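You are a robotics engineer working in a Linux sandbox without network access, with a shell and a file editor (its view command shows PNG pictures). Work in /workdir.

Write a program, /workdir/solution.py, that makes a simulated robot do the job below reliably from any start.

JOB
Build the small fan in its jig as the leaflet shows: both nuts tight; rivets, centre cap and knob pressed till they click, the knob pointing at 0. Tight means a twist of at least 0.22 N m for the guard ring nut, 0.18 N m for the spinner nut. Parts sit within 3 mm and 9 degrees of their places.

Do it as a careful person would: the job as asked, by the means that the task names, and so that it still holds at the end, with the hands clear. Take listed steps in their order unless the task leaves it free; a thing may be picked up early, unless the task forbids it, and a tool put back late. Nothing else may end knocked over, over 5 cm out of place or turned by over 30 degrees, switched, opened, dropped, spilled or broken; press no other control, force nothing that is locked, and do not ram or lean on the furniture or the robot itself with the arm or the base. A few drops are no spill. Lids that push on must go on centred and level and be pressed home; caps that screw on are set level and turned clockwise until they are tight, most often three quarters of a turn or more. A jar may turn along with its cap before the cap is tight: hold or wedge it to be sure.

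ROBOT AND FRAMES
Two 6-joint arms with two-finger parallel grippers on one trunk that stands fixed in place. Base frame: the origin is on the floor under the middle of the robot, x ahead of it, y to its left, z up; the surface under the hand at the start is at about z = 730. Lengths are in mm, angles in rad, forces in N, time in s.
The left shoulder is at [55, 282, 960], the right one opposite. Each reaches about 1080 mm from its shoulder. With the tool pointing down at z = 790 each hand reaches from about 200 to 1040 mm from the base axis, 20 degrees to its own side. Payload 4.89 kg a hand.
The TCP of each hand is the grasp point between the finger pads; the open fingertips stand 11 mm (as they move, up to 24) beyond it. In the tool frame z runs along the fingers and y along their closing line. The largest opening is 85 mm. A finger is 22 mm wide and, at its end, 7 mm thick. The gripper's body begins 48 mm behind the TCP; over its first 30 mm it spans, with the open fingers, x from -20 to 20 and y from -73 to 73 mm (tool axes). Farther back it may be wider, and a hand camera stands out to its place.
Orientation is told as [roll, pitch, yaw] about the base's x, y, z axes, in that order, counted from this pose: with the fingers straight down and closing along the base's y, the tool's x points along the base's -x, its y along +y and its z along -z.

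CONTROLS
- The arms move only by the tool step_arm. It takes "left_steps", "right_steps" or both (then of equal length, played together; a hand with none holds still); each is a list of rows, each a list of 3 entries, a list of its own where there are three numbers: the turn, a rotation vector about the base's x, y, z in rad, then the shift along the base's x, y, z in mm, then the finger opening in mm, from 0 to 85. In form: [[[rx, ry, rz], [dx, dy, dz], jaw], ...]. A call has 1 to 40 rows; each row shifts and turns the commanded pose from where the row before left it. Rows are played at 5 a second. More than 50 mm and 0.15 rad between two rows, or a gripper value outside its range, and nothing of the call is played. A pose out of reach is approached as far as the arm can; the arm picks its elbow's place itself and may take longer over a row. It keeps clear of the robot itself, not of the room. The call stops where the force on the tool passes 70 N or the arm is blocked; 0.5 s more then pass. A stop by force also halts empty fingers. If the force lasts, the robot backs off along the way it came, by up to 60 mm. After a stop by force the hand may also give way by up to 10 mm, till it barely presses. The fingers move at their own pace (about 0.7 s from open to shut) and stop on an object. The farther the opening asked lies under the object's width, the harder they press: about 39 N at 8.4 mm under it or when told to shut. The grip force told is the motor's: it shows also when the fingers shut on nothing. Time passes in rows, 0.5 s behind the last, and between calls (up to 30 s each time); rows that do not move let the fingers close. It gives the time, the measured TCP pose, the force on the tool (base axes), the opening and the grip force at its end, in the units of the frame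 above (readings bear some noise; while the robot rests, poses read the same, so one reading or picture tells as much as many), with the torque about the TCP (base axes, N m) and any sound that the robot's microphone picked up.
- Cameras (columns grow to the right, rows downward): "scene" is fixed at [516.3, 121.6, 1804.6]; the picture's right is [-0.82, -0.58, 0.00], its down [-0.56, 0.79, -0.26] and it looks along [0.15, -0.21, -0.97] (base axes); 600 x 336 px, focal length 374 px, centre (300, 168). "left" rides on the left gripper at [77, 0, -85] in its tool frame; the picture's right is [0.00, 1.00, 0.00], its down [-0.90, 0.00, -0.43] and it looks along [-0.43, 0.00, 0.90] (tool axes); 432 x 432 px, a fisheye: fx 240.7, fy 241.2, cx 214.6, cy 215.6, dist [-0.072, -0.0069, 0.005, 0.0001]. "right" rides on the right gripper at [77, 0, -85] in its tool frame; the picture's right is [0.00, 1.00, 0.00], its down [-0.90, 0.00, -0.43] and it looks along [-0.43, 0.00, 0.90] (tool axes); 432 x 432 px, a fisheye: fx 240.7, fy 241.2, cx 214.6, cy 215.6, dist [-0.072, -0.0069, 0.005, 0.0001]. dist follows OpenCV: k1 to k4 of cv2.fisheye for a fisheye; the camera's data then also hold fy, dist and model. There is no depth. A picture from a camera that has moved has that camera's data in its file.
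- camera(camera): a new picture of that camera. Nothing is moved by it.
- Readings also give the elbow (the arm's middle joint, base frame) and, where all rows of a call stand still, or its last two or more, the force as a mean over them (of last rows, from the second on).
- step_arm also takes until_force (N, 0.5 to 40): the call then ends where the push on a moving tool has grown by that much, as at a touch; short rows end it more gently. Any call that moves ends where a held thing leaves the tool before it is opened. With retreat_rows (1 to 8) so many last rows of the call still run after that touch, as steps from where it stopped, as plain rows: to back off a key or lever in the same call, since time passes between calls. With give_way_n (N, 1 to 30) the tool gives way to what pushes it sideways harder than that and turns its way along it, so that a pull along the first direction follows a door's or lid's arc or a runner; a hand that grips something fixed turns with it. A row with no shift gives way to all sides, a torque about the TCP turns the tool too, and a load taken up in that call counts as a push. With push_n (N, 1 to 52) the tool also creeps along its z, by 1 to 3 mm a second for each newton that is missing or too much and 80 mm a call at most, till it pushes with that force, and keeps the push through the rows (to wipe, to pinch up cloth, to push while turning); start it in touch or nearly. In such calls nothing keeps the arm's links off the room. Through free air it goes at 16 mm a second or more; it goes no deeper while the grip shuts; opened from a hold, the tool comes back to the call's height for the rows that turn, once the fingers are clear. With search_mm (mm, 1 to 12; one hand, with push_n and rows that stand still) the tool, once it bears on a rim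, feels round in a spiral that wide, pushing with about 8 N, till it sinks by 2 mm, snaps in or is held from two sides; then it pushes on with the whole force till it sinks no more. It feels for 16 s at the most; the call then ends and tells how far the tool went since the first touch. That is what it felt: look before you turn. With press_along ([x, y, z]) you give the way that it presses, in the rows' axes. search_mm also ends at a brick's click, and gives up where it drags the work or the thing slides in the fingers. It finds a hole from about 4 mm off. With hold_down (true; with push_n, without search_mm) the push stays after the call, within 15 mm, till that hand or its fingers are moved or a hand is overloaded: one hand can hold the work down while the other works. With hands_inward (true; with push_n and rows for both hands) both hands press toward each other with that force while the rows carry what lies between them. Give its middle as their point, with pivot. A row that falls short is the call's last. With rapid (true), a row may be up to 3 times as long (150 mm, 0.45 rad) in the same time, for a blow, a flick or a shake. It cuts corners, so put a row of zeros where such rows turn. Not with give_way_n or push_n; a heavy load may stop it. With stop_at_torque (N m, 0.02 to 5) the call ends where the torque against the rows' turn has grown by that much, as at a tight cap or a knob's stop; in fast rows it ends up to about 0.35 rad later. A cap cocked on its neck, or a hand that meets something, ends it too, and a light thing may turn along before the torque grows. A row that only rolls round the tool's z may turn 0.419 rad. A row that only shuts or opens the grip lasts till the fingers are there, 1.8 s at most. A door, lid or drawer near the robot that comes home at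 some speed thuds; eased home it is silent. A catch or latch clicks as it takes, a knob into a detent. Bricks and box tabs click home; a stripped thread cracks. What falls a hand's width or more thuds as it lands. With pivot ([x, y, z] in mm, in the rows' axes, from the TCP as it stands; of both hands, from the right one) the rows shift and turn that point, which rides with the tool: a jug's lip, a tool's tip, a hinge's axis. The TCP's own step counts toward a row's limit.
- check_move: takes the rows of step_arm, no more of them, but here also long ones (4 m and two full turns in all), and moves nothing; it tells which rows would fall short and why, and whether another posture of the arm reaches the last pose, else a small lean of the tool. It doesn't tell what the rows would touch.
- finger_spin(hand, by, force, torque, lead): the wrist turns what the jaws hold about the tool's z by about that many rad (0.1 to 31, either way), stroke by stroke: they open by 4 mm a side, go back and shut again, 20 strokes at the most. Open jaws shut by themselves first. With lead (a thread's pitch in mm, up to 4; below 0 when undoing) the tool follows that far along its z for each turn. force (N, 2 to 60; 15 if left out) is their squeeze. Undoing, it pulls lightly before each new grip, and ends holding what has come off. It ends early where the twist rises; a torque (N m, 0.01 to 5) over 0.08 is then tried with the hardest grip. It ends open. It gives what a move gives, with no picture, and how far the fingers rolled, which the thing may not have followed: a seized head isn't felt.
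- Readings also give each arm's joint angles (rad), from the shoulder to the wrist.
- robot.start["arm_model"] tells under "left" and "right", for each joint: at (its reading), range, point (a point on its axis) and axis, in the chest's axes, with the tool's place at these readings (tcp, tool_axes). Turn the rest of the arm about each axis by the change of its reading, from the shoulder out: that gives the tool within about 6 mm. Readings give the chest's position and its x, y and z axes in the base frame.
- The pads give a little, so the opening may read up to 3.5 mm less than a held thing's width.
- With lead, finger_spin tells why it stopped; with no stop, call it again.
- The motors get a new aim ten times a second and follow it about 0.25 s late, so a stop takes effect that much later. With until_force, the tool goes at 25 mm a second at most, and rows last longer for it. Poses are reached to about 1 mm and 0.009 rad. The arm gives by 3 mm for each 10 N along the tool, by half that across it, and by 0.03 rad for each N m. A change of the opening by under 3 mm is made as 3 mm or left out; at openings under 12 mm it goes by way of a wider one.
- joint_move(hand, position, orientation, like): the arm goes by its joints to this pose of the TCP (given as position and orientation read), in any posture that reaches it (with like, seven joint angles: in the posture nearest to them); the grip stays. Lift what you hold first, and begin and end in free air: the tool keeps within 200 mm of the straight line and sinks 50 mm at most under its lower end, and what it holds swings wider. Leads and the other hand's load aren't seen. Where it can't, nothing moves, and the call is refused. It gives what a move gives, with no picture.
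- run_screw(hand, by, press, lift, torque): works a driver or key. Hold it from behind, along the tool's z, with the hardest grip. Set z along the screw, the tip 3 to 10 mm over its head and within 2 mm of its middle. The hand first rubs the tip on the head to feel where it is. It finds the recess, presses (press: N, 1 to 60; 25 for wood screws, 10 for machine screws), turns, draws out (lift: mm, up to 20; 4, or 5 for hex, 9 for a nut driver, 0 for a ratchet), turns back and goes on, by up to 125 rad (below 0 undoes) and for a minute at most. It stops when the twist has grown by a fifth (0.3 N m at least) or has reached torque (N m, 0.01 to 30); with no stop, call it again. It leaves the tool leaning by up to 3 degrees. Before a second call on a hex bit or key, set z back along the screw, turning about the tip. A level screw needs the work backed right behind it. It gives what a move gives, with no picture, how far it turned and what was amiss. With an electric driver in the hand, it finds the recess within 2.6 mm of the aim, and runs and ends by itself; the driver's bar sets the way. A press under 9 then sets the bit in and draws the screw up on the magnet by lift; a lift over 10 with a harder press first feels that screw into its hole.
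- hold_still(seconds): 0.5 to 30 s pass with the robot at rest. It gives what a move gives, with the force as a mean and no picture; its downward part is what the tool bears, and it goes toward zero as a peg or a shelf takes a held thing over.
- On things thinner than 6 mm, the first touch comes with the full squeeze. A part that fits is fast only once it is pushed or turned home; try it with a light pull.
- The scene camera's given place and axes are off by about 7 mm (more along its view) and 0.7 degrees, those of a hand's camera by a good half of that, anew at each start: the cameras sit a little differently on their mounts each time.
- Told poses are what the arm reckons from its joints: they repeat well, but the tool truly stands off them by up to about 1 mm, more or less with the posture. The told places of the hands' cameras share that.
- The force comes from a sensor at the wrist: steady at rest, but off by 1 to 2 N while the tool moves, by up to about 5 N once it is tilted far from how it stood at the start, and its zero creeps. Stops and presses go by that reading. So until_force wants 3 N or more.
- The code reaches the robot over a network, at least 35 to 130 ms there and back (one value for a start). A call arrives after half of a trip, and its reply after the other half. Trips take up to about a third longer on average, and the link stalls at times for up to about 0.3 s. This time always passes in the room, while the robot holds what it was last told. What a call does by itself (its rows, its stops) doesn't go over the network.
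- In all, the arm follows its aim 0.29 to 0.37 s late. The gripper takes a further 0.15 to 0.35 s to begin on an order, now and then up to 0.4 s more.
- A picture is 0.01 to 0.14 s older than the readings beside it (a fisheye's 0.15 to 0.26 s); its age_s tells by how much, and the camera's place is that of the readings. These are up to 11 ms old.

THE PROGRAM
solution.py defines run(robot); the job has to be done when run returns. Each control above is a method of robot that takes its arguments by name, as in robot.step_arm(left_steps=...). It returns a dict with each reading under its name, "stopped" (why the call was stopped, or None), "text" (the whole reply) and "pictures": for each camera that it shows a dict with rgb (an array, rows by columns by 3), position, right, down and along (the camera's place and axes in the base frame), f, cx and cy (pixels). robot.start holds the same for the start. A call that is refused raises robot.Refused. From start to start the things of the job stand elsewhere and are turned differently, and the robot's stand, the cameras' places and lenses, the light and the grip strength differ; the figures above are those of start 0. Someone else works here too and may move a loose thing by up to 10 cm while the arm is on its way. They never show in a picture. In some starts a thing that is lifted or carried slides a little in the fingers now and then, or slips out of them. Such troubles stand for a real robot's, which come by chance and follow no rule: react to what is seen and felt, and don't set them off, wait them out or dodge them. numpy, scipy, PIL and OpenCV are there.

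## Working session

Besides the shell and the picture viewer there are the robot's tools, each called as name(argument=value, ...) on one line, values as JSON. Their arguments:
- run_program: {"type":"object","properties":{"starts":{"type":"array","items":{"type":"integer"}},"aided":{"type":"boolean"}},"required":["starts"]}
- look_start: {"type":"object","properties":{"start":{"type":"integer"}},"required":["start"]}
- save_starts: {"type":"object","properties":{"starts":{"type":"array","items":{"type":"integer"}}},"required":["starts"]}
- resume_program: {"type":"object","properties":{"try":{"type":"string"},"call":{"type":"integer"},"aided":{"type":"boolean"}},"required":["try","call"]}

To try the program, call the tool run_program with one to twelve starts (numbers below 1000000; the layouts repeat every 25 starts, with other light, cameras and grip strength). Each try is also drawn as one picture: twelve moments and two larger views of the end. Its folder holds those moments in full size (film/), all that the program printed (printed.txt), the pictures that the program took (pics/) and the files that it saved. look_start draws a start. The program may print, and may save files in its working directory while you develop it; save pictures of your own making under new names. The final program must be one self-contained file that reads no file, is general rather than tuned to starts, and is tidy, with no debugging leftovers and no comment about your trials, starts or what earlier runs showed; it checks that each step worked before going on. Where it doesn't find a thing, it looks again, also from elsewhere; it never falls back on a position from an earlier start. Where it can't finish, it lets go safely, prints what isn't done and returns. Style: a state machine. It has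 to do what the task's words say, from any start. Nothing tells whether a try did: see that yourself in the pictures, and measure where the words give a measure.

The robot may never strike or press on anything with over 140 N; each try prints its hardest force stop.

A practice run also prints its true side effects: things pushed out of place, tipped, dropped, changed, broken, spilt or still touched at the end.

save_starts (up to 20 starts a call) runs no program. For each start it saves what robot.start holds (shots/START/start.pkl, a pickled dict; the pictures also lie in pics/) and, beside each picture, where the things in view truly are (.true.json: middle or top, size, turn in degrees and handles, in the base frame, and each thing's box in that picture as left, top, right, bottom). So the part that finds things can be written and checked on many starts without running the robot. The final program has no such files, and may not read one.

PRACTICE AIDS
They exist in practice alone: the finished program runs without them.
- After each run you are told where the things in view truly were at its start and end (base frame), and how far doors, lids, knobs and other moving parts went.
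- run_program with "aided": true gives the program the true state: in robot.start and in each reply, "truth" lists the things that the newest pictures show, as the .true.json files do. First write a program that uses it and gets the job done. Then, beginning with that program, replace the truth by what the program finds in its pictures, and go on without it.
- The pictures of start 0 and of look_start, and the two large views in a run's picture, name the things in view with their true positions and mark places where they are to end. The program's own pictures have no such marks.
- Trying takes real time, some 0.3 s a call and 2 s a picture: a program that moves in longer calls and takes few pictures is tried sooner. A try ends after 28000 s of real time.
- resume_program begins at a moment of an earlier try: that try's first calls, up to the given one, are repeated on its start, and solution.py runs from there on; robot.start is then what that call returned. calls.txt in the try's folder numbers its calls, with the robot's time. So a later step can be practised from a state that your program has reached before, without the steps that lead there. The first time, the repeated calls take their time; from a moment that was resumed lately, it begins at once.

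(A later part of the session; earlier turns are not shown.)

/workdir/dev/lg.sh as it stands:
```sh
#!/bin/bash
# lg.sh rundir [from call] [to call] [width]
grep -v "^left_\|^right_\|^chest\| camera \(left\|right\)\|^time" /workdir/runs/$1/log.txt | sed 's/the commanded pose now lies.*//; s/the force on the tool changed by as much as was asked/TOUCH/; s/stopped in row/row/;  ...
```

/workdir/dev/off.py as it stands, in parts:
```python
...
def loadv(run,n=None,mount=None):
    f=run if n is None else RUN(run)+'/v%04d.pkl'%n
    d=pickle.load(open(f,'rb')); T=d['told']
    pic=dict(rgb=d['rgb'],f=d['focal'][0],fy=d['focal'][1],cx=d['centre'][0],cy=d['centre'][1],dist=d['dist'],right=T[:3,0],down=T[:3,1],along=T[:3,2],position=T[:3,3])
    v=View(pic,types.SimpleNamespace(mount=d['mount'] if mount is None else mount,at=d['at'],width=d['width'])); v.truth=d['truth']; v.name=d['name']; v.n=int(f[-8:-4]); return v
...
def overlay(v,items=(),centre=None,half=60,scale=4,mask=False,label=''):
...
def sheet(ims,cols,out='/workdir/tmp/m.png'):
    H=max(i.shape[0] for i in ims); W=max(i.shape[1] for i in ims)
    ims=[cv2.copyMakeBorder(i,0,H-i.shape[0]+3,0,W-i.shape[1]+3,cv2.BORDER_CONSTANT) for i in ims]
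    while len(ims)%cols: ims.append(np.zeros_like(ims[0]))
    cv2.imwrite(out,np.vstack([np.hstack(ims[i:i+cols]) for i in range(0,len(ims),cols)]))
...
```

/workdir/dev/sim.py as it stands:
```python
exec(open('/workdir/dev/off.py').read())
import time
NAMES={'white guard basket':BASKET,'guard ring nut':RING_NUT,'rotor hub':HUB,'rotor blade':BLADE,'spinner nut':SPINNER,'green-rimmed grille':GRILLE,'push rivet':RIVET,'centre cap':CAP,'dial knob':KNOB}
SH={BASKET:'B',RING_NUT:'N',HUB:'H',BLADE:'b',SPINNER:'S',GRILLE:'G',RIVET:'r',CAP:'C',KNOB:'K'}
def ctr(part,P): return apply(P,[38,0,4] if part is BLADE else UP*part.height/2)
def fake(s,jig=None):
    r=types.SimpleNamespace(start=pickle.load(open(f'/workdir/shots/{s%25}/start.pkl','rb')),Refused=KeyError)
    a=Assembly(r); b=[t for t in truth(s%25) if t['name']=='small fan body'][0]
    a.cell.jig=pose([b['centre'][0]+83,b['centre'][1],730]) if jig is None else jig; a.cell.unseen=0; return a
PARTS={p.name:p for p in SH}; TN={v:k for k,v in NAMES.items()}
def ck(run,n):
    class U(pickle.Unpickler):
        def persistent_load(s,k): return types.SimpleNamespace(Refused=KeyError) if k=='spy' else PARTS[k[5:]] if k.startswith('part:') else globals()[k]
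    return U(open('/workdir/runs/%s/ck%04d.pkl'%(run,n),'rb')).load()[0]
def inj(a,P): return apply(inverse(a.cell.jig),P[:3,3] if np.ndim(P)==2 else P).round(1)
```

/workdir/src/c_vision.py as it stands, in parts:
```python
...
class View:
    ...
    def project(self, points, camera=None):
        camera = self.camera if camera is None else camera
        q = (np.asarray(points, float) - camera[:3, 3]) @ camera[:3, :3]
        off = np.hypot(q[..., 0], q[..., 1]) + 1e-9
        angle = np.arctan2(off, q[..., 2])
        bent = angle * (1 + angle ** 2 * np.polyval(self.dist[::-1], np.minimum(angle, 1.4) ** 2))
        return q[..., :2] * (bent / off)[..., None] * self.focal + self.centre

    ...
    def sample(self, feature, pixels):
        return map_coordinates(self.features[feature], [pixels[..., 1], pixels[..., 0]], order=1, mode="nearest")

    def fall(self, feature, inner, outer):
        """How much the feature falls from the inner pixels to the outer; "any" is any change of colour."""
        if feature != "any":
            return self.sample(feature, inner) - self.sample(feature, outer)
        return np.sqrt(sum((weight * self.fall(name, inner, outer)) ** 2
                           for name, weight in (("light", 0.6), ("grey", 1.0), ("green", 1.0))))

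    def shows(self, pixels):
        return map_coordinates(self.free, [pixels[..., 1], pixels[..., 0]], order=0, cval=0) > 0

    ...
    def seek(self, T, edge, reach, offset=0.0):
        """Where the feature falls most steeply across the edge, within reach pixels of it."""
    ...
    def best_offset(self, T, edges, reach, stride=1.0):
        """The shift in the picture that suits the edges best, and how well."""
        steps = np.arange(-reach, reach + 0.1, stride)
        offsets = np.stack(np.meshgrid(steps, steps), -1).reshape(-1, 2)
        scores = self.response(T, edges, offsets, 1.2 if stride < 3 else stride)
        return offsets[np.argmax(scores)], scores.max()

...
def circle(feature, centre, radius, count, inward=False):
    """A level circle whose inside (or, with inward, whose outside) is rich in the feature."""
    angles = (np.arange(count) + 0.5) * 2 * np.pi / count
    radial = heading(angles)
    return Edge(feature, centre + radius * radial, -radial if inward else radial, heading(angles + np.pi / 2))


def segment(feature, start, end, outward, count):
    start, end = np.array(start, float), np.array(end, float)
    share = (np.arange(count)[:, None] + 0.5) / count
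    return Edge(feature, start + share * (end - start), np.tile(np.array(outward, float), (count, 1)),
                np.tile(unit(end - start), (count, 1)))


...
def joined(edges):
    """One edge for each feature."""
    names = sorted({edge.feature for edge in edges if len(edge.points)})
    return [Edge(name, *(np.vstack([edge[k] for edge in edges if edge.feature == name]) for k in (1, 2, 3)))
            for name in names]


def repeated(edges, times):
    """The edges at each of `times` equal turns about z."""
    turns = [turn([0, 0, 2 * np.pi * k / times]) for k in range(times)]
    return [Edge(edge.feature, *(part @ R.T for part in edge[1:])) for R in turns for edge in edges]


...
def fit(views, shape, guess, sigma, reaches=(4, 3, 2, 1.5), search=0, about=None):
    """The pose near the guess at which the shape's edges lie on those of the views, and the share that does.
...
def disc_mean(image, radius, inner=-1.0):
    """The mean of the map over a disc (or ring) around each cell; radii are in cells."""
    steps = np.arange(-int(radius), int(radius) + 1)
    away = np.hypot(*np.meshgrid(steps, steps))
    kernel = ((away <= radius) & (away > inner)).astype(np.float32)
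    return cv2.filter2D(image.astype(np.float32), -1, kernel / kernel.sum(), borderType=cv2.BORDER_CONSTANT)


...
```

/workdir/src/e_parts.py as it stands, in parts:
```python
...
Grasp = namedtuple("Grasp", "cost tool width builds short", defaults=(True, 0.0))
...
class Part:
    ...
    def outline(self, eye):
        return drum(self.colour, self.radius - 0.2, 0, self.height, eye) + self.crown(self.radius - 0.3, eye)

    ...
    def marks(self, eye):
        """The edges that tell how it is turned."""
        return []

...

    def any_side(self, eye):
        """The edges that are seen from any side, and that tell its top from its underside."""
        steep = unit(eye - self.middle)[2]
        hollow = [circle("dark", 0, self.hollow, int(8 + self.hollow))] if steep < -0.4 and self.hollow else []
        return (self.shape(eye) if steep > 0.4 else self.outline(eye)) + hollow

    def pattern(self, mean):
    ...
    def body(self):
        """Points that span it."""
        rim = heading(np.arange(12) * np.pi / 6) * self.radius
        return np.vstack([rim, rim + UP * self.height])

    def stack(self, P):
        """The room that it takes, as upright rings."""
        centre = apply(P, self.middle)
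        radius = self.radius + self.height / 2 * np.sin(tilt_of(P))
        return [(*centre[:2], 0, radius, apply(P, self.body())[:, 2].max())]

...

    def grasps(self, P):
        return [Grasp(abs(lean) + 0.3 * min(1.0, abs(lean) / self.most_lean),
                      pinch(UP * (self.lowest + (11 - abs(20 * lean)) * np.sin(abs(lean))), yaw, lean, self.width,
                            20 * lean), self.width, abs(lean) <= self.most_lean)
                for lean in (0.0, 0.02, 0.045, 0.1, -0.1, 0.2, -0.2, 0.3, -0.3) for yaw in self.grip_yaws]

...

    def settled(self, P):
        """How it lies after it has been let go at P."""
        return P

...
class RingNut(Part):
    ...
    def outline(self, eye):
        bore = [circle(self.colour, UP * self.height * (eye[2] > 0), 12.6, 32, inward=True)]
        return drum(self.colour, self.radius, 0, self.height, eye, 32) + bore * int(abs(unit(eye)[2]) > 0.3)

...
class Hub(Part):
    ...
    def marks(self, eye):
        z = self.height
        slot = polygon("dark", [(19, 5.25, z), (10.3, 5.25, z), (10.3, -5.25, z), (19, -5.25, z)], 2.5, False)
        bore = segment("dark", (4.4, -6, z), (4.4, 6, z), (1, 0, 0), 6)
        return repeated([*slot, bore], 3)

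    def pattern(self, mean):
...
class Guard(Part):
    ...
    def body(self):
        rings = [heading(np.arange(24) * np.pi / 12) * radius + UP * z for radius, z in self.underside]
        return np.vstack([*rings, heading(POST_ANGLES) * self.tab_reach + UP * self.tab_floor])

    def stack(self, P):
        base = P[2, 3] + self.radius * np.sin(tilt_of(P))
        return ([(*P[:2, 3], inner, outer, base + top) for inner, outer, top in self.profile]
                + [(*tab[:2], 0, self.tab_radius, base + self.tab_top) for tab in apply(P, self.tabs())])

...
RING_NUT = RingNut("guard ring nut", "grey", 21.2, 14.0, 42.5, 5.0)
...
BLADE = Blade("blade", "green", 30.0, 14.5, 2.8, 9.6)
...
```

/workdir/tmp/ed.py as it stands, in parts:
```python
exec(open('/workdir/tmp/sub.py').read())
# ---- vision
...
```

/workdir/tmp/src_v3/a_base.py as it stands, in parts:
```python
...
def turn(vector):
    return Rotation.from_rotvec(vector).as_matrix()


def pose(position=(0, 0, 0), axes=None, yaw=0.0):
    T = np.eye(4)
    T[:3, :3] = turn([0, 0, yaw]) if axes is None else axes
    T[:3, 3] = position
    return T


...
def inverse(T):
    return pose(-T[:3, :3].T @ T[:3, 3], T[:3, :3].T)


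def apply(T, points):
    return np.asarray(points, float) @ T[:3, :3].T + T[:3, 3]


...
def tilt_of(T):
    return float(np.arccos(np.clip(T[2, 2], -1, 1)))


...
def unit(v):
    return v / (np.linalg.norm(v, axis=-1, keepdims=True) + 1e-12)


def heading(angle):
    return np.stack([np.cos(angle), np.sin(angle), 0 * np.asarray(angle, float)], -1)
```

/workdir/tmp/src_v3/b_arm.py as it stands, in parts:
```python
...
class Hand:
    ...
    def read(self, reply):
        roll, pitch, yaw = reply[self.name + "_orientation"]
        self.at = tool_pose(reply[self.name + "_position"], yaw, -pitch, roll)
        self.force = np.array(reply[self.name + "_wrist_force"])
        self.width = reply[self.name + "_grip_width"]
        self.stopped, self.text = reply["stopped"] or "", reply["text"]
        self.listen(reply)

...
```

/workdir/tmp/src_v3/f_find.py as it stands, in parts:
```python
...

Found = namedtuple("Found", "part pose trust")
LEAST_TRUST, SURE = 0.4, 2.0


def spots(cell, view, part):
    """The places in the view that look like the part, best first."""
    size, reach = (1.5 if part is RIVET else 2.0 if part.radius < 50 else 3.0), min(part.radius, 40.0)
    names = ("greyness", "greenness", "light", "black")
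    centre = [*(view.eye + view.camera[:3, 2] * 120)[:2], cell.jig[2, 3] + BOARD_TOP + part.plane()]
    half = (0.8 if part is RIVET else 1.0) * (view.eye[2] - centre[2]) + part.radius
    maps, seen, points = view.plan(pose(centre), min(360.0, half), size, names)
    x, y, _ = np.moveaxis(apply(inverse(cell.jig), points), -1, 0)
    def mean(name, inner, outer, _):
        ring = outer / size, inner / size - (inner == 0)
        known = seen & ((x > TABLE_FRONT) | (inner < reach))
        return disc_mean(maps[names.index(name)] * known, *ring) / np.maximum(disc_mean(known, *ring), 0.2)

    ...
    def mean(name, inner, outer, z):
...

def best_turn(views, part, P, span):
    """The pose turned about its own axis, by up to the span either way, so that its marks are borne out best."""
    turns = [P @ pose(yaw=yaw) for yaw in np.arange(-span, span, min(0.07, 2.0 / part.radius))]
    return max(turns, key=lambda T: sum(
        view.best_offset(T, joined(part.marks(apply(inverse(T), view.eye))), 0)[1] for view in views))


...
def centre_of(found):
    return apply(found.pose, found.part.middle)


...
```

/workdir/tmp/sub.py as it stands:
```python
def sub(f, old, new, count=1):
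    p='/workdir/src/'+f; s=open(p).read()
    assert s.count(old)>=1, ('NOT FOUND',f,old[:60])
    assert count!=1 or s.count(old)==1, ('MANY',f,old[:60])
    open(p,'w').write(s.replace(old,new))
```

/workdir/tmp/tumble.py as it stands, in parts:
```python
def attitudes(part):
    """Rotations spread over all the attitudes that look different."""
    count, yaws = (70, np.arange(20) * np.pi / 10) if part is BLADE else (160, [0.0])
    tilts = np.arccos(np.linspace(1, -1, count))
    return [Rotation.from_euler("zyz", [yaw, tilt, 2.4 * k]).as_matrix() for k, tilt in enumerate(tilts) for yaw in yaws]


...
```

```bash
cd /workdir && cp -r src tmp/src_v4 && cat > tmp/t5.py <<'E'
exec(open('/workdir/dev/sim.py').read())
import re
ims=[]
for d in sorted(glob.glob('/workdir/runs/024*')):
    for l in open(d+'/log.txt'):
        g=re.match(r'DROP (.*) row.*tilt (\d+) yaw (\S+) views \[(\d+), (\d+)\]',l)
        if g and int(g[2])>100:
            part=PARTS[g[1]]
            for n in (int(g[4]),int(g[5])):
                v=loadv(d,n); t=[t for t in v.truth if t['name']==TN[part] and t['tilt']==int(g[2])][0]
                h=72 if part is BLADE else 48
                ims.append(overlay(v,[],np.array(t['centre'],float),h,144/h,label='%s t%s'%(d[-3:],g[2])))
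sheet(ims[:20],5)
E
python3 tmp/t5.py
```

```text
(no output)
```

View /workdir/tmp/m.png

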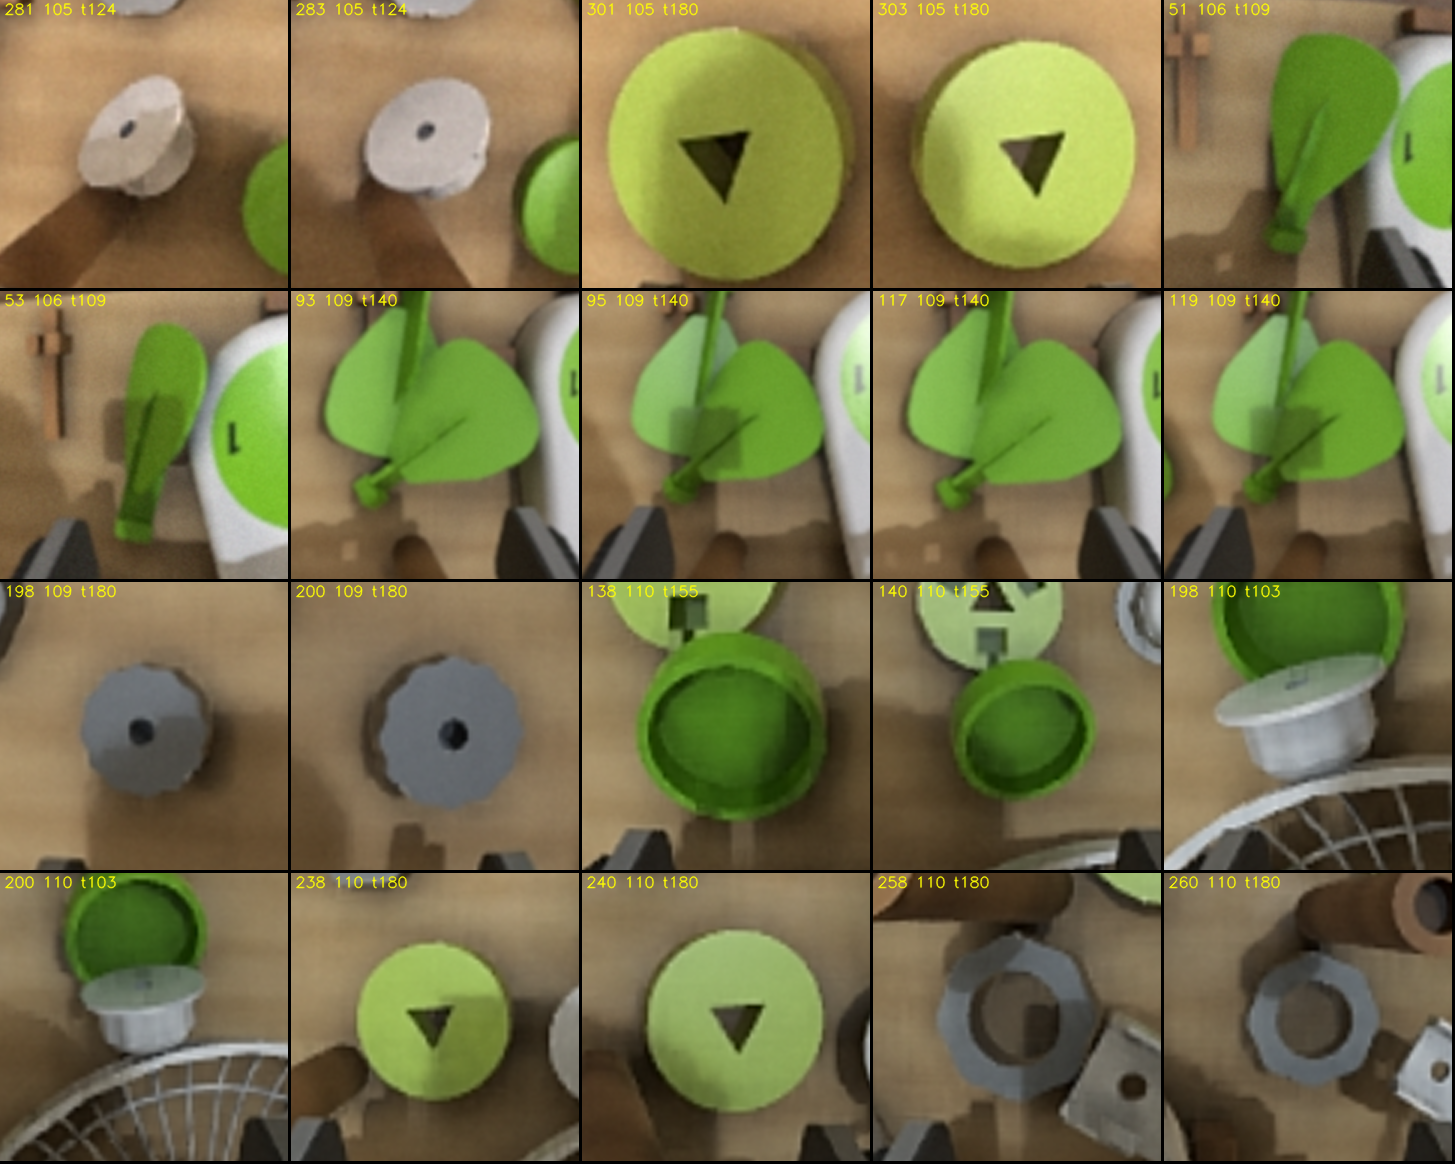

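```bash
cd /workdir && cat > tmp/ed1.py <<'E'
exec(open('/workdir/tmp/sub.py').read())
P='src/e_parts.py'
sub(P,'''    def any_side(self, eye):
        """The edges that are seen from any side, and that tell its top from its underside."""
        steep = unit(eye - self.middle)[2]
        hollow = [circle("dark", 0, self.hollow, int(8 + self.hollow))] if steep < -0.4 and self.hollow else []
        return (self.shape(eye) if steep > 0.4 else self.outline(eye)) + hollow
''','''    def underside_marks(self):
        return [circle("dark", 0, self.hollow, int(14 + self.hollow))] if self.hollow else []

    def any_side(self, eye):
        """The edges that are seen from any side, and that tell its top from its underside."""
        steep = unit(eye - self.middle)[2]
        return self.outline(eye) + (self.marks(eye) if steep > 0.4 else self.underside_marks() if steep < -0.4 else [])
''')
sub(P,'''        bore = segment("dark", (4.4, -6, z), (4.4, 6, z), (1, 0, 0), 6)
        return repeated([*slot, bore], 3)
''','''        return repeated(slot, 3) + self.bore(z)

    def underside_marks(self):
        return self.bore(0.0)

    def bore(self, z):
        return repeated([segment("dark", (4.4, -6, z), (4.4, 6, z), (1, 0, 0), 6)], 3)
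''')
F='src/f_find.py'
sub(F,'''Found = namedtuple("Found", "part pose trust")
LEAST_TRUST, SURE = 0.4, 2.0
''','''LEAST_TRUST, SURE = 0.4, 2.0


class Found(namedtuple("Found", "part pose trust tumbled", defaults=(False,))):
    """A part at a pose.  One that has tumbled may lie any way up, or lean on something."""

    @property
    def shape(self):
        return self.part.any_side if self.tumbled else self.part.shape
''')
open(F,'a').write('''

# ---------------------------------------------------------------- finding a part that has tumbled

def coloured(view, found):
    """How much of the part's inside has the part's colour in the view."""
    part = found.part
    pixels = view.project(apply(found.pose, 0.25 * part.middle + 0.75 * part.body()))
    seen = view.shows(pixels)
    return float(view.sample(part.colour + "ness", pixels[seen]).mean()) if seen.any() else 0.0


def blob(views, part, near):
    """The place near that one where the views agree best on a patch of the part's colour, and their agreement."""
    steps, reach = np.arange(-36, 37, 4.0), min(part.radius, 24.0)
    places = np.stack(np.meshgrid(steps, steps, np.arange(-100, 101, 5.0)), -1).reshape(-1, 3)
    score = np.exp(-np.sum((places / [90, 90, 300]) ** 2, 1))
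    for view in views:
        radius = reach * view.focal[0] / np.linalg.norm(near - view.eye)
        patch = disc_mean(view.features[part.colour + "ness"] * view.free, radius)
        score *= map_coordinates(patch, view.project(near + places).T[::-1], order=1)
    return near + places[np.argmax(score)]


def evidence(views, found):
    """The edge points that the views bear out, less those that they do not."""
    total = 0.0
    for view in views:
        for edge in joined(found.part.any_side(apply(inverse(found.pose), view.eye))):
            _, _, good, seen = view.seek(found.pose, edge, 1.5)
            total += np.sum(good) - np.sum(seen & ~good)
    return total / len(views)


def locate_tumbled(views, part, spot):
    """The pose of a part that lies near the spot, any way up."""
    def promise(P):
        return sum(view.best_offset(P, joined(part.any_side(apply(inverse(P), view.eye))), 12, 4.0)[1]
                   for view in views)

    def refit(P, give, reaches, search=0):
        P, share = fit(views, part.any_side, P, give, reaches, search, pose(apply(P, part.middle)))
        found = Found(part, P, share, True)
        return found._replace(trust=share * min(1.0, 1.3 * np.mean([coloured(view, found) for view in views])))

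    guesses = sorted((pose(spot, R) @ pose(-part.middle) for R in part.attitudes()), key=promise)[-16:]
    rough = sorted((refit(P, (15, 15, 15, 0.2, 0.2, 0.2), (7, 5, 4, 3), 12) for P in guesses),
                   key=lambda found: found.trust)[-4:]
    flip = pose(part.middle, turn([np.pi, 0, 0])) @ pose(-part.middle)
    poses = [P for found in rough for P in (found.pose, found.pose @ flip)]
    if part.marks(views[0].eye):
        poses = [best_turn(views, part, P, np.pi / part.folds, part.any_side) for P in poses]
    fits = [refit(P, (4, 4, 4, 0.1, 0.1, 0.1), (4, 3, 2, 1.5)) for P in poses]
    global ALL; ALL=[(round(evidence(views,f)),round(f.trust,2),round(np.degrees(tilt_of(f.pose)))) for f in fits]
    return max(fits, key=lambda found: evidence(views, found))
''')
sub(F,'''def best_turn(views, part, P, span):''','''def best_turn(views, part, P, span, marks=None):''')
sub(F,'''joined(part.marks(apply(inverse(T), view.eye))), 0)[1] for view in views))''','''joined((marks or part.marks)(apply(inverse(T), view.eye))), 0)[1] for view in views))''')
sub(P,'''    def grasps(self, P):
        return [Grasp(abs(lean) + 0.3 * min''','''    def attitudes(self, count=160, yaws=(0.0,)):
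        """Rotations spread over all the ways in which it may come to rest after a fall."""
        return [Rotation.from_euler("zyz", [yaw, tilt, 2.4 * k]).as_matrix()
                for k, tilt in enumerate(np.arccos(np.linspace(1, -1, count))) for yaw in yaws]

    def grasps(self, P):
        return [Grasp(abs(lean) + 0.3 * min''')
sub(P,'''    def settled(self, P):
        return P @ pose(axes=turn([0, 0.08, 0]))
''','''    def attitudes(self):
        return super().attitudes(70, np.arange(20) * np.pi / 10)

    def settled(self, P):
        return P @ pose(axes=turn([0, 0.08, 0]))
''')
E
python3 tmp/ed1.py && cat > tmp/t4.py <<'E'
exec(open('/workdir/dev/sim.py').read())
import re
from multiprocessing import Pool
cases=[]
for d in sorted(glob.glob('/workdir/runs/024*')):
    for l in open(d+'/log.txt'):
        g=re.match(r'DROP (.*) row.*tilt (\d+) yaw (\S+) views \[(\d+), (\d+)\]',l)
        if g and (int(g[2])>14 or len(sys.argv)>1): cases.append((d,g[1],int(g[2]),float(g[3]),int(g[4]),int(g[5])))
def one(c):
    d,name,tilt,yaw,n,m=c; V=[loadv(d,n),loadv(d,m)]; part=PARTS[name]; rng=np.random.default_rng(n)
    t=[t for t in V[0].truth if t['name']==TN[part] and t['tilt']==tilt and abs(t['yaw']-yaw)<2][0]; c=np.array(t['centre'],float)
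    spot=c+heading(np.radians(yaw))*15*(part is BLADE)+rng.normal(0,8,3)
    t0=time.time(); spot=blob(V,part,spot); f=locate_tumbled(V,part,spot); P=f.pose
    s='%s %d %s t%d -> t%.0f err %s spot %s %.0fs'%(d[-3:],n,SH[part],tilt,np.degrees(tilt_of(P)),(ctr(part,P)-c).round(),(spot-centre_of(f)).round(),time.time()-t0)
    al=sorted(set(ALL),reverse=True); other=[x for x in al if abs(x[2]-al[0][2])>20][:1]
    bad=abs(np.degrees(tilt_of(P))-tilt)>8 and part is not RING_NUT or np.abs(ctr(part,P)-c).max()>3.5
    return '!'*bad+s+' '+str(al[:1]+other),overlay(V[0],[(part.any_side,P)],c,64 if part is BLADE else 48,2.25 if part is BLADE else 3,label='%s t%d'%(d[-3:],tilt)),bad
with Pool(2) as p: R=p.map(one,cases,1)
for s,_,_ in R: print(s)
if any(r[2] for r in R): sheet([r[1] for r in R if r[2]][:10],5)
E
python3 tmp/t4.py all
```

```text
Traceback (most recent call last):
  File "/workdir/tmp/ed1.py", line 3, in <module>
    sub(P,'''    def any_side(self, eye):
    ~~~^^^^^^^^^^^^^^^^^^^^^^^^^^^^^^^^^^
  File "<string>", line 2, in sub
FileNotFoundError: [Errno 2] No such file or directory: '/workdir/src/src/e_parts.py'
multiprocessing.pool.RemoteTraceback: 
"""
Traceback (most recent call last):
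  File "/workdir/tmp/t4.py", line 11, in one
    t=[t for t in V[0].truth if t['name']==TN[part] and t['tilt']==tilt and abs(t['yaw']-yaw)<2][0]; c=np.array(t['centre'],float)
      ~~~~~~~~~~~~~~~~~~~~~~~~~~~~~~~~~~~~~~~~~~~~~~~~~~~~~~~~~~~~~~~~~~~~~~~~~~~~~~~~~~~~~~~~~~^^^
IndexError: list index out of range
"""

The above exception was the direct cause of the following exception:

Traceback (most recent call last):
  File "/workdir/tmp/t4.py", line 16, in <module>
    with Pool(2) as p: R=p.map(one,cases,1)
                         ~~~~~^^^^^^^^^^^^^
IndexError: list index out of range
```

```bash
cd /workdir && cat tmp/sub.py; sed -i "s#^P='src/e_parts.py'#P='e_parts.py'#; s#^F='src/f_find.py'#F='f_find.py'#; s#^open(F,'a')#open('src/'+F,'a')#" tmp/ed1.py && python3 tmp/ed1.py && python3 - <<'E'
s=open('/workdir/tmp/t4.py').read()
s=s.replace("""t=[t for t in V[0].truth if t['name']==TN[part] and t['tilt']==tilt and abs(t['yaw']-yaw)<2][0];""","""t=min([t for t in V[0].truth if t['name']==TN[part]],key=lambda t:abs(t['tilt']-tilt)+abs(t['yaw']-yaw)); tilt=t['tilt'];""")
open('/workdir/tmp/t4.py','w').write(s)
E
python3 tmp/t4.py all
```

```text
def sub(f, old, new, count=1):
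    p='/workdir/src/'+f; s=open(p).read()
    assert s.count(old)>=1, ('NOT FOUND',f,old[:60])
    assert count!=1 or s.count(old)==1, ('MANY',f,old[:60])
    open(p,'w').write(s.replace(old,new))
105 53 b t13 -> t10 err [1. 1. 1.] share 0.73 8s [(87, 0.73, 10), (83, 0.72, 10), (65, 0.7, 173), (65, 0.68, 173)]
105 80 b t30 -> t29 err [1. 0. 0.] share 0.72 8s [(81, 0.72, 29), (60, 0.64, 149), (23, 0.35, 74), (20, 0.39, 46)]
105 104 b t13 -> t11 err [ 1.  1. -0.] share 0.72 8s [(95, 0.72, 11), (94, 0.72, 11), (73, 0.71, 171), (72, 0.71, 171)]
105 124 b t24 -> t24 err [ 1.  0. -1.] share 0.79 8s [(89, 0.79, 24), (70, 0.67, 155)]
105 151 C t0 -> t5 err [ 0. -0. -2.] share 0.76 1s [(52, 0.78, 4), (52, 0.76, 5), (51, 0.75, 4), (50, 0.75, 5)]
105 171 C t0 -> t7 err [ 0.  0. -3.] share 0.91 1s [(54, 0.93, 11), (54, 0.91, 7), (52, 0.92, 8), (30, 0.55, 173)]
105 201 K t0 -> t5 err [ 0. -0.  0.] share 0.69 2s [(58, 0.69, 5), (56, 0.71, 5), (56, 0.7, 5), (32, 0.57, 176)]
105 221 K t0 -> t6 err [ 0.  0. -0.] share 0.62 2s [(49, 0.62, 6), (49, 0.61, 7), (48, 0.61, 7), (26, 0.6, 176)]
105 241 K t0 -> t5 err [-0.  1.  0.] share 0.71 2s [(62, 0.71, 5), (62, 0.7, 5), (60, 0.69, 5), (29, 0.58, 176)]
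105 261 K t0 -> t6 err [ 1.  1. -1.] share 0.76 2s [(63, 0.76, 6), (63, 0.75, 6), (33, 0.65, 178), (30, 0.65, 178)]
105 281 S t124 -> t126 err [ 1.  0. -1.] share 0.59 2s [(62, 0.63, 126), (62, 0.59, 126), (61, 0.64, 126), (60, 0.61, 126)]
105 301 H t180 -> t177 err [1. 0. 1.] share 0.64 2s [(54, 0.64, 177), (53, 0.6, 2), (52, 0.64, 177), (52, 0.63, 177)]
105 321 N t0 -> t175 err [ 1.  0. -0.] share 0.75 1s [(65, 0.76, 175), (65, 0.76, 5), (65, 0.75, 175), (65, 0.75, 174)]
105 341 N t0 -> t168 err [ 2. -0.  1.] share 0.82 1s [(61, 0.82, 168), (61, 0.82, 12), (58, 0.82, 176), (58, 0.82, 175)]
106 51 b t109 -> t112 err [ 0.  0. -0.] share 0.71 7s [(81, 0.71, 112), (77, 0.62, 69), (76, 0.62, 69), (75, 0.63, 69)]
106 71 b t13 -> t10 err [-1.  1. -1.] share 0.63 7s [(62, 0.63, 10), (61, 0.62, 11), (61, 0.62, 10), (60, 0.62, 11)]
106 98 b t13 -> t10 err [-0.  1. -1.] share 0.65 7s [(75, 0.65, 10), (74, 0.72, 170), (74, 0.67, 10), (74, 0.66, 10)]
106 139 K t0 -> t7 err [-1.  1.  0.] share 0.74 2s [(59, 0.74, 7), (58, 0.75, 7), (30, 0.62, 174), (29, 0.62, 173)]
106 159 K t0 -> t10 err [0. 1. 0.] share 0.60 2s [(46, 0.6, 10), (21, 0.51, 173), (19, 0.43, 86), (17, 0.45, 118)]
106 179 K t0 -> t4 err [-0.  0.  0.] share 0.72 2s [(65, 0.72, 4), (60, 0.71, 7), (60, 0.7, 7), (38, 0.62, 128)]
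106 206 S t34 -> t8 err [-1.  6.  2.] share 0.69 1s [(32, 0.69, 8), (32, 0.67, 8), (32, 0.66, 7), (31, 0.66, 8)]
106 242 N t0 -> t3 err [-0.  0. -0.] share 0.76 1s [(62, 0.76, 176), (62, 0.76, 175), (62, 0.76, 3), (61, 0.76, 175)]
106 264 N t0 -> t3 err [-0.  0.  0.] share 0.71 1s [(64, 0.71, 3), (63, 0.72, 4), (63, 0.71, 177), (63, 0.71, 168)]
106 284 N t0 -> t173 err [0. 0. 1.] share 0.74 1s [(64, 0.74, 173), (64, 0.74, 8), (62, 0.76, 9), (62, 0.75, 173)]
109 53 b t6 -> t6 err [-1.  1. -1.] share 0.68 7s [(79, 0.69, 6), (79, 0.68, 6), (57, 0.64, 177)]
109 73 b t5 -> t10 err [-1. -1.  1.] share 0.71 7s [(101, 0.71, 10), (99, 0.79, 4), (99, 0.78, 5), (99, 0.78, 4)]
109 93 b t140 -> t39 err [ 1.  3. -3.] share 0.62 7s [(68, 0.62, 39), (65, 0.73, 140)]
109 117 b t140 -> t140 err [-0.  1.  0.] share 0.68 7s [(63, 0.68, 140), (60, 0.6, 40), (58, 0.58, 41), (57, 0.57, 41)]
109 138 C t0 -> t3 err [-0. -0. -2.] share 0.89 1s [(49, 0.89, 3), (48, 0.88, 3), (48, 0.84, 3), (30, 0.57, 176)]
109 158 K t0 -> t9 err [-1.  0.  1.] share 0.73 2s [(57, 0.73, 9), (57, 0.72, 7), (57, 0.71, 8), (30, 0.56, 176)]
109 178 K t0 -> t7 err [-1.  0.  0.] share 0.78 2s [(59, 0.79, 9), (59, 0.78, 7), (58, 0.79, 8), (34, 0.6, 177)]
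109 198 K t180 -> t170 err [1. 1. 2.] share 0.74 2s [(58, 0.74, 170), (57, 0.76, 170), (57, 0.75, 170), (57, 0.74, 170)]
109 218 S t0 -> t178 err [ -0.   1. -16.] share 0.76 1s [(47, 0.76, 178), (46, 0.78, 177), (46, 0.77, 178), (44, 0.87, 5)]
109 238 S t30 -> t14 err [ 3.  2. -0.] share 0.73 1s [(38, 0.73, 14), (36, 0.62, 161), (33, 0.61, 163), (32, 0.69, 5)]
109 259 H t0 -> t3 err [-0.  1.  2.] share 0.82 2s [(97, 0.82, 3), (63, 0.76, 176)]
109 279 H t90 -> t90 err [-0.  0.  1.] share 0.86 2s [(69, 0.86, 90), (69, 0.84, 90), (69, 0.82, 90), (68, 0.84, 90)]
110 57 b t13 -> t11 err [-2.  1.  0.] share 0.76 7s [(94, 0.76, 11), (94, 0.74, 11), (93, 0.76, 11), (68, 0.67, 173)]
110 84 b t13 -> t9 err [-2.  1.  1.] share 0.77 8s [(88, 0.77, 9), (70, 0.65, 171), (70, 0.64, 171), (69, 0.65, 171)]
110 111 b t13 -> t9 err [-2.  1.  0.] share 0.76 7s [(87, 0.76, 9), (68, 0.71, 170), (66, 0.68, 171)]
110 138 C t155 -> t20 err [ 1.  0. -3.] share 0.81 1s [(60, 0.81, 20), (60, 0.62, 166), (59, 0.63, 166), (59, 0.62, 165)]
110 158 K t0 -> t7 err [-0.  0.  1.] share 0.76 2s [(22, 0.76, 7), (21, 0.77, 8), (20, 0.76, 9), (20, 0.68, 176)]
110 178 S t0 -> t177 err [  0.   0. -17.] share 0.73 1s [(46, 0.74, 177), (46, 0.73, 177), (46, 0.72, 177), (43, 0.7, 12)]
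110 198 S t103 -> t104 err [-1. -0. -1.] share 0.67 1s [(39, 0.67, 104), (39, 0.66, 104), (18, 0.34, 91), (4, 0.34, 87)]
110 218 H t24 -> t22 err [-1.  0.  0.] share 0.79 2s [(84, 0.79, 22), (55, 0.7, 159), (55, 0.69, 159)]
110 238 H t180 -> t179 err [-1.  0.  3.] share 0.66 2s [(59, 0.66, 179), (58, 0.65, 179), (51, 0.55, 13), (50, 0.62, 161)]
110 258 N t180 -> t173 err [-0.  0.  0.] share 0.82 1s [(60, 0.84, 173), (60, 0.84, 7), (60, 0.83, 7), (60, 0.82, 173)]
```

```bash
cd /workdir && cat > tmp/t4.py <<'E'
exec(open('/workdir/dev/sim.py').read())
import re
from multiprocessing import Pool
cases=[]
for d in sorted(glob.glob('/workdir/runs/024*')):
    for l in open(d+'/log.txt'):
        g=re.match(r'DROP (.*) row.*tilt (\d+) yaw (\S+) views \[(\d+), (\d+)\]',l)
        if g and SH[PARTS[g[1]]] in sys.argv[1]: cases.append((d,g[1],int(g[2]),float(g[3]),int(g[4]),int(g[5])))
def one(c):
    d,name,tilt,yaw,n,m=c; V=[loadv(d,n),loadv(d,m)]; part=PARTS[name]; rng=np.random.default_rng(n)
    t=min([t for t in V[0].truth if t['name']==TN[part]],key=lambda t:abs(t['tilt']-tilt)+abs(t['yaw']-yaw)); tilt=t['tilt']; c=np.array(t['centre'],float)
    spot=c+heading(np.radians(yaw))*15*(part is BLADE)+rng.normal(0,8,3)
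    t0=time.time(); spot=blob(V,part,spot); f=locate_tumbled(V,part,spot); P=f.pose
    s='%s %d %s t%d -> t%.0f err %s spot %s %.0fs'%(d[-3:],n,SH[part],tilt,np.degrees(tilt_of(P)),(ctr(part,P)-c).round(),(spot-centre_of(f)).round(),time.time()-t0)
    al=sorted(set(ALL),reverse=True); other=[x for x in al if abs(x[2]-al[0][2])>20][:1]
    bad=abs(np.degrees(tilt_of(P))-tilt)>12 and part is not RING_NUT or np.abs(ctr(part,P)-c).max()>3.5
    return '!'*int(bad)+s+' '+str([(a,float(b),c) for a,b,c in al[:1]+other]),[overlay(v,[(part.any_side,P)],c,64 if part is BLADE else 48,2.25 if part is BLADE else 3,label='%s t%d'%(d[-3:],tilt)) for v in V],bad
with Pool(2) as p: R=p.map(one,cases,1)
for s,_,_ in R: print(s)
if any(r[2] for r in R): sheet([i for r in R if r[2] for i in r[1]][:12],4)
E
python3 tmp/t4.py bCKSH
```

```text
105 53 b t13 -> t10 err [1. 1. 1.] spot [-0. -3. -4.] 5s [(83, 0.73, 10), (60, 0.7, 173)]
105 80 b t30 -> t29 err [1. 0. 0.] spot [  3.   1. -18.] 5s [(77, 0.72, 29), (53, 0.6, 150)]
105 104 b t13 -> t11 err [ 1.  1. -0.] spot [ -1.  -4. -10.] 5s [(92, 0.71, 11), (70, 0.73, 172)]
105 124 b t24 -> t24 err [ 1.  0. -1.] spot [-7. -1.  1.] 5s [(86, 0.79, 24), (68, 0.67, 155)]
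105 151 C t0 -> t4 err [ 0. -0. -2.] spot [-0. -1.  3.] 1s [(53, 0.78, 4), (18, 0.49, 175)]
105 171 C t0 -> t8 err [ 0.  0. -2.] spot [1. 1. 1.] 1s [(54, 0.89, 8), (18, 0.57, 172)]
105 201 K t0 -> t5 err [ 0. -0.  0.] spot [-1. -1.  3.] 2s [(52, 0.73, 5), (24, 0.62, 176)]
105 221 K t0 -> t7 err [ 0.  0. -0.] spot [ 1.  2. -1.] 2s [(44, 0.62, 7), (21, 0.59, 177)]
105 241 K t0 -> t5 err [-0.  1.  0.] spot [ 0. -1.  4.] 2s [(59, 0.71, 5), (26, 0.62, 177)]
105 261 K t0 -> t6 err [ 1.  1. -1.] spot [-2. -2.  7.] 2s [(60, 0.76, 6), (26, 0.63, 178)]
105 281 S t124 -> t126 err [ 1.  0. -1.] spot [-3. -1. -6.] 1s [(58, 0.54, 126), (8, 0.44, 60)]
105 301 H t180 -> t178 err [1. 0. 1.] spot [ 2. -1. -1.] 2s [(74, 0.81, 178), (44, 0.6, 2)]
106 51 b t109 -> t112 err [-0.  0. -0.] spot [ -1.   6. -10.] 5s [(79, 0.72, 112), (72, 0.61, 69)]
106 71 b t13 -> t10 err [-1.  1. -1.] spot [  9.  -0. -20.] 5s [(54, 0.53, 10), (51, 0.57, 170)]
106 98 b t13 -> t10 err [-0.  1. -1.] spot [ 4. -2. -5.] 5s [(72, 0.55, 10), (71, 0.6, 170)]
106 139 K t0 -> t7 err [-1.  1.  0.] spot [-2. -2.  8.] 2s [(56, 0.74, 7), (21, 0.62, 173)]
106 159 K t0 -> t10 err [0. 1. 0.] spot [-1. -2.  6.] 2s [(40, 0.6, 10), (15, 0.42, 114)]
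106 179 K t0 -> t7 err [-0.  0.  0.] spot [-1.  0.  4.] 2s [(59, 0.7, 7), (30, 0.58, 127)]
!106 206 S t34 -> t8 err [-1.  6.  1.] spot [  2.   1. -10.] 1s [(28, 0.68, 8), (17, 0.55, 172)]
109 53 b t6 -> t6 err [-1.  1. -1.] spot [-3.  1. -4.] 5s [(74, 0.69, 6), (52, 0.64, 177)]
109 73 b t5 -> t4 err [-1. -0. -1.] spot [-8.  7.  1.] 5s [(98, 0.78, 4), (72, 0.76, 174)]
!109 93 b t140 -> t39 err [ 1.  3. -3.] spot [ 1. -8.  9.] 5s [(61, 0.62, 39), (60, 0.74, 140)]
109 117 b t140 -> t140 err [-0.  1.  0.] spot [  0.   3. -13.] 5s [(59, 0.69, 140), (51, 0.6, 40)]
109 138 C t0 -> t3 err [-0. -0. -1.] spot [-5. -1.  5.] 1s [(48, 0.89, 3), (28, 0.81, 41)]
109 158 K t0 -> t8 err [-1.  0.  1.] spot [-1. -1.  3.] 2s [(54, 0.72, 8), (21, 0.59, 173)]
109 178 K t0 -> t7 err [-1.  0.  0.] spot [-0. -1.  0.] 2s [(55, 0.79, 9), (26, 0.6, 176)]
109 198 K t180 -> t170 err [1. 1. 2.] spot [-1.  0.  6.] 2s [(56, 0.76, 170), (8, 0.48, 17)]
!109 218 S t0 -> t179 err [ -1.   1. -16.] spot [2. 0. 2.] 1s [(42, 0.75, 178), (41, 0.85, 7)]
!109 238 S t30 -> t14 err [ 3.  2. -0.] spot [  3.   0. -11.] 1s [(35, 0.72, 14), (28, 0.58, 160)]
109 259 H t0 -> t3 err [-0.  1.  2.] spot [ 3. -1. -1.] 2s [(96, 0.82, 3), (64, 0.76, 176)]
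109 279 H t90 -> t90 err [-0.  0.  1.] spot [-3. -1.  5.] 1s [(69, 0.85, 90)]
110 57 b t13 -> t11 err [-2.  1.  0.] spot [ 0. -1. -3.] 6s [(91, 0.74, 11), (65, 0.66, 173)]
110 84 b t13 -> t9 err [-2.  1.  1.] spot [-7.  4. 25.] 6s [(84, 0.78, 9), (66, 0.65, 171)]
110 111 b t13 -> t9 err [-2.  1.  0.] spot [-5.  4. 20.] 6s [(84, 0.76, 9), (64, 0.71, 170)]
!110 138 C t155 -> t20 err [ 1.  0. -3.] spot [-2. -1.  2.] 1s [(58, 0.84, 20), (55, 0.64, 166)]
!110 158 K t0 -> t94 err [-21.   0.  41.] spot [3. 3. 2.] 2s [(4, 0.24, 94), (-5, 0.19, 61)]
110 178 S t0 -> t12 err [-2.  1. -1.] spot [ 1. -1. -9.] 1s [(42, 0.73, 177), (42, 0.69, 12)]
110 198 S t103 -> t104 err [-1. -0. -1.] spot [1. 1. 4.] 1s [(33, 0.66, 104), (-10, 0.32, 69)]
110 218 H t24 -> t22 err [-1.  0.  0.] spot [ 2.  1. -5.] 2s [(80, 0.79, 22), (52, 0.7, 159)]
!110 238 H t180 -> t166 err [ 1. -0.  3.] spot [ 1. -2. -4.] 2s [(72, 0.74, 166), (42, 0.55, 13)]
```

View /workdir/tmp/m.png

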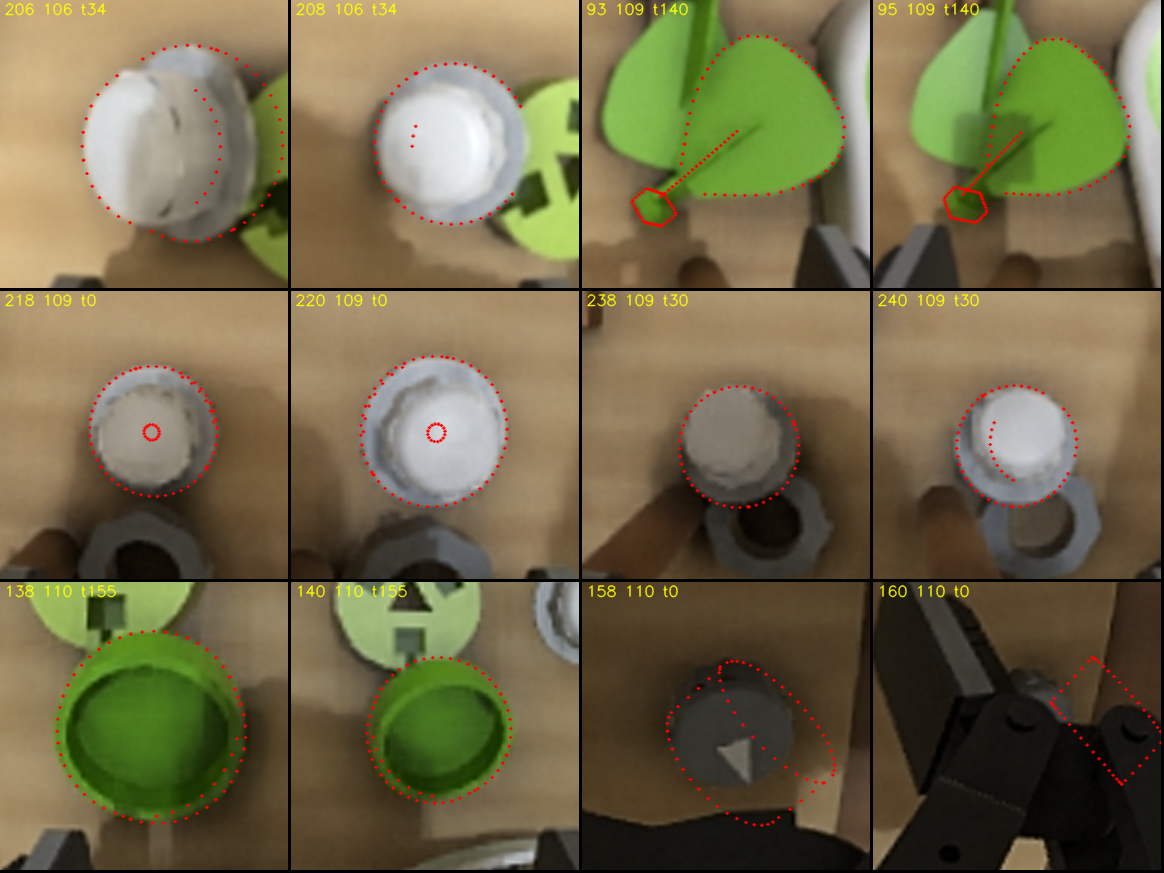

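```bash
cd /workdir && dev/lg.sh 024_start110 146 162 200; python3 - <<'E'
exec(open('/workdir/dev/sim.py').read())
V=[loadv('/workdir/runs/024_start110',n) for n in (158,160)]
print([v.name for v in V])
sheet([overlay(v,scale=1.2,mask=True) for v in V],2)
E
```

```text
#146 t332 L  9r d[-27.4, -44.4, -1.9] j44 -> 547.3,198.2,789.4 o -0.012,-0.017,0.01 F -0.2,0.5,-0.1 T -0.08,-0.04,0.02 w 43.9/0 
FIT pick [147] share 0.55 [0.64, -0.15, 0.03, -0.0, 0.0, 0.01]
FIT pick [147] share 0.57 [0.7, -0.16, 0.03, -0.0, 0.0, 0.0]
#148 t334 L  3r d[0.7, -0.3, -9.9] j44 -> 548.2,197.8,779.6 o -0.012,-0.017,0.01 F 0,0.2,0.8 T -0.04,0.02,0.03 w 43.9/0 
#149 t336 L  8r d[-0.1, -0.2, -14.0] j44 {'until_force': 5.0}-> 548.2,197.9,765.5 o -0.012,-0.017,0.01 F 0.2,0.1,0.1 T -0.03,0.04,0.02 w 43.9/0 
#150 t338 L  1r d[0.0, 0.0, 0.0] j0 -> 548.2,198,765.5 o -0.012,-0.017,0.01 F 0.2,0.4,0 T -0.05,0.05,0.01 w 30.1/37 
#151 t341 L  8r d[0.0, 0.0, 32.0] j0 -> 547.9,198,797.4 o -0.012,-0.017,0.01 F -0.3,-0.6,-0.5 T 0.07,-0.04,0 w 30.1/37 
#152 t342 L  3r d[22.6, -40.8, 24.9] j44 -> 569.7,156.7,822.5 o -0.01,-0.016,-0.038 F -0.4,0.2,-0.3 T -0.04,-0.05,0.01 w 43.9/0 
#153 t344 L  5r d[0.0, 0.0, 0.0] j44 -> 569.7,156.7,822.6 o -0.012,-0.017,-0.038 F -0.3,0.1,-0.5 T -0.03,-0.03,0 w 43.9/0 
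#154 t349 L  20r d[-99.7, 355.7, 237.5] j44 -> 470.6,512.7,1060.4 o 0,0.004,-0.004 F -0.4,0.2,-0.8 T -0.05,-0.04,0.01 w 43.9/0 
#155 camera scene
#156 t354 L  22r d[105.9, -271.4, -268.5] j44 -> 576.5,241.3,791.5 o -0.005,0.302,-0.007 F -1,-0.4,-0.2 T 0.03,-0.13,0 w 43.9/0 
#157 t356 L  1r d[0.0, 0.0, 0.0] j85 -> 576.4,241.3,791.6 o -0.005,0.302,-0.007 F -0.9,-0.7,-0.4 T 0.07,-0.12,-0.01 w 85.1/0 
#159 t358 L  9r d[-1.4, -90.1, 7.9] j85 -> 575.3,151.5,799.3 o -0.005,0.302,-0.007 F -1,-0.2,-0.4 T 0.01,-0.14,0.02 w 85.1/0 
DROP knob row 0 up 57 from [-147.  264.] to [-168.  304.   17.] tilt 0 yaw -70.0 views [158, 160]
DROP end 0
STATE examine n 160 t358
#161 t363 L  8r d[0.6, 31.6, -5.6] j85 -> 576.4,183,793.8 o -0.005,0.302,-0.007 F -1.4,-0.8,0.4 T 0.11,-0.22,-0.01 w 85.1/0 
   off aim [0.9 0.3 0. ] [-0.005, 0.002, -0.005]
['left', 'left']
```

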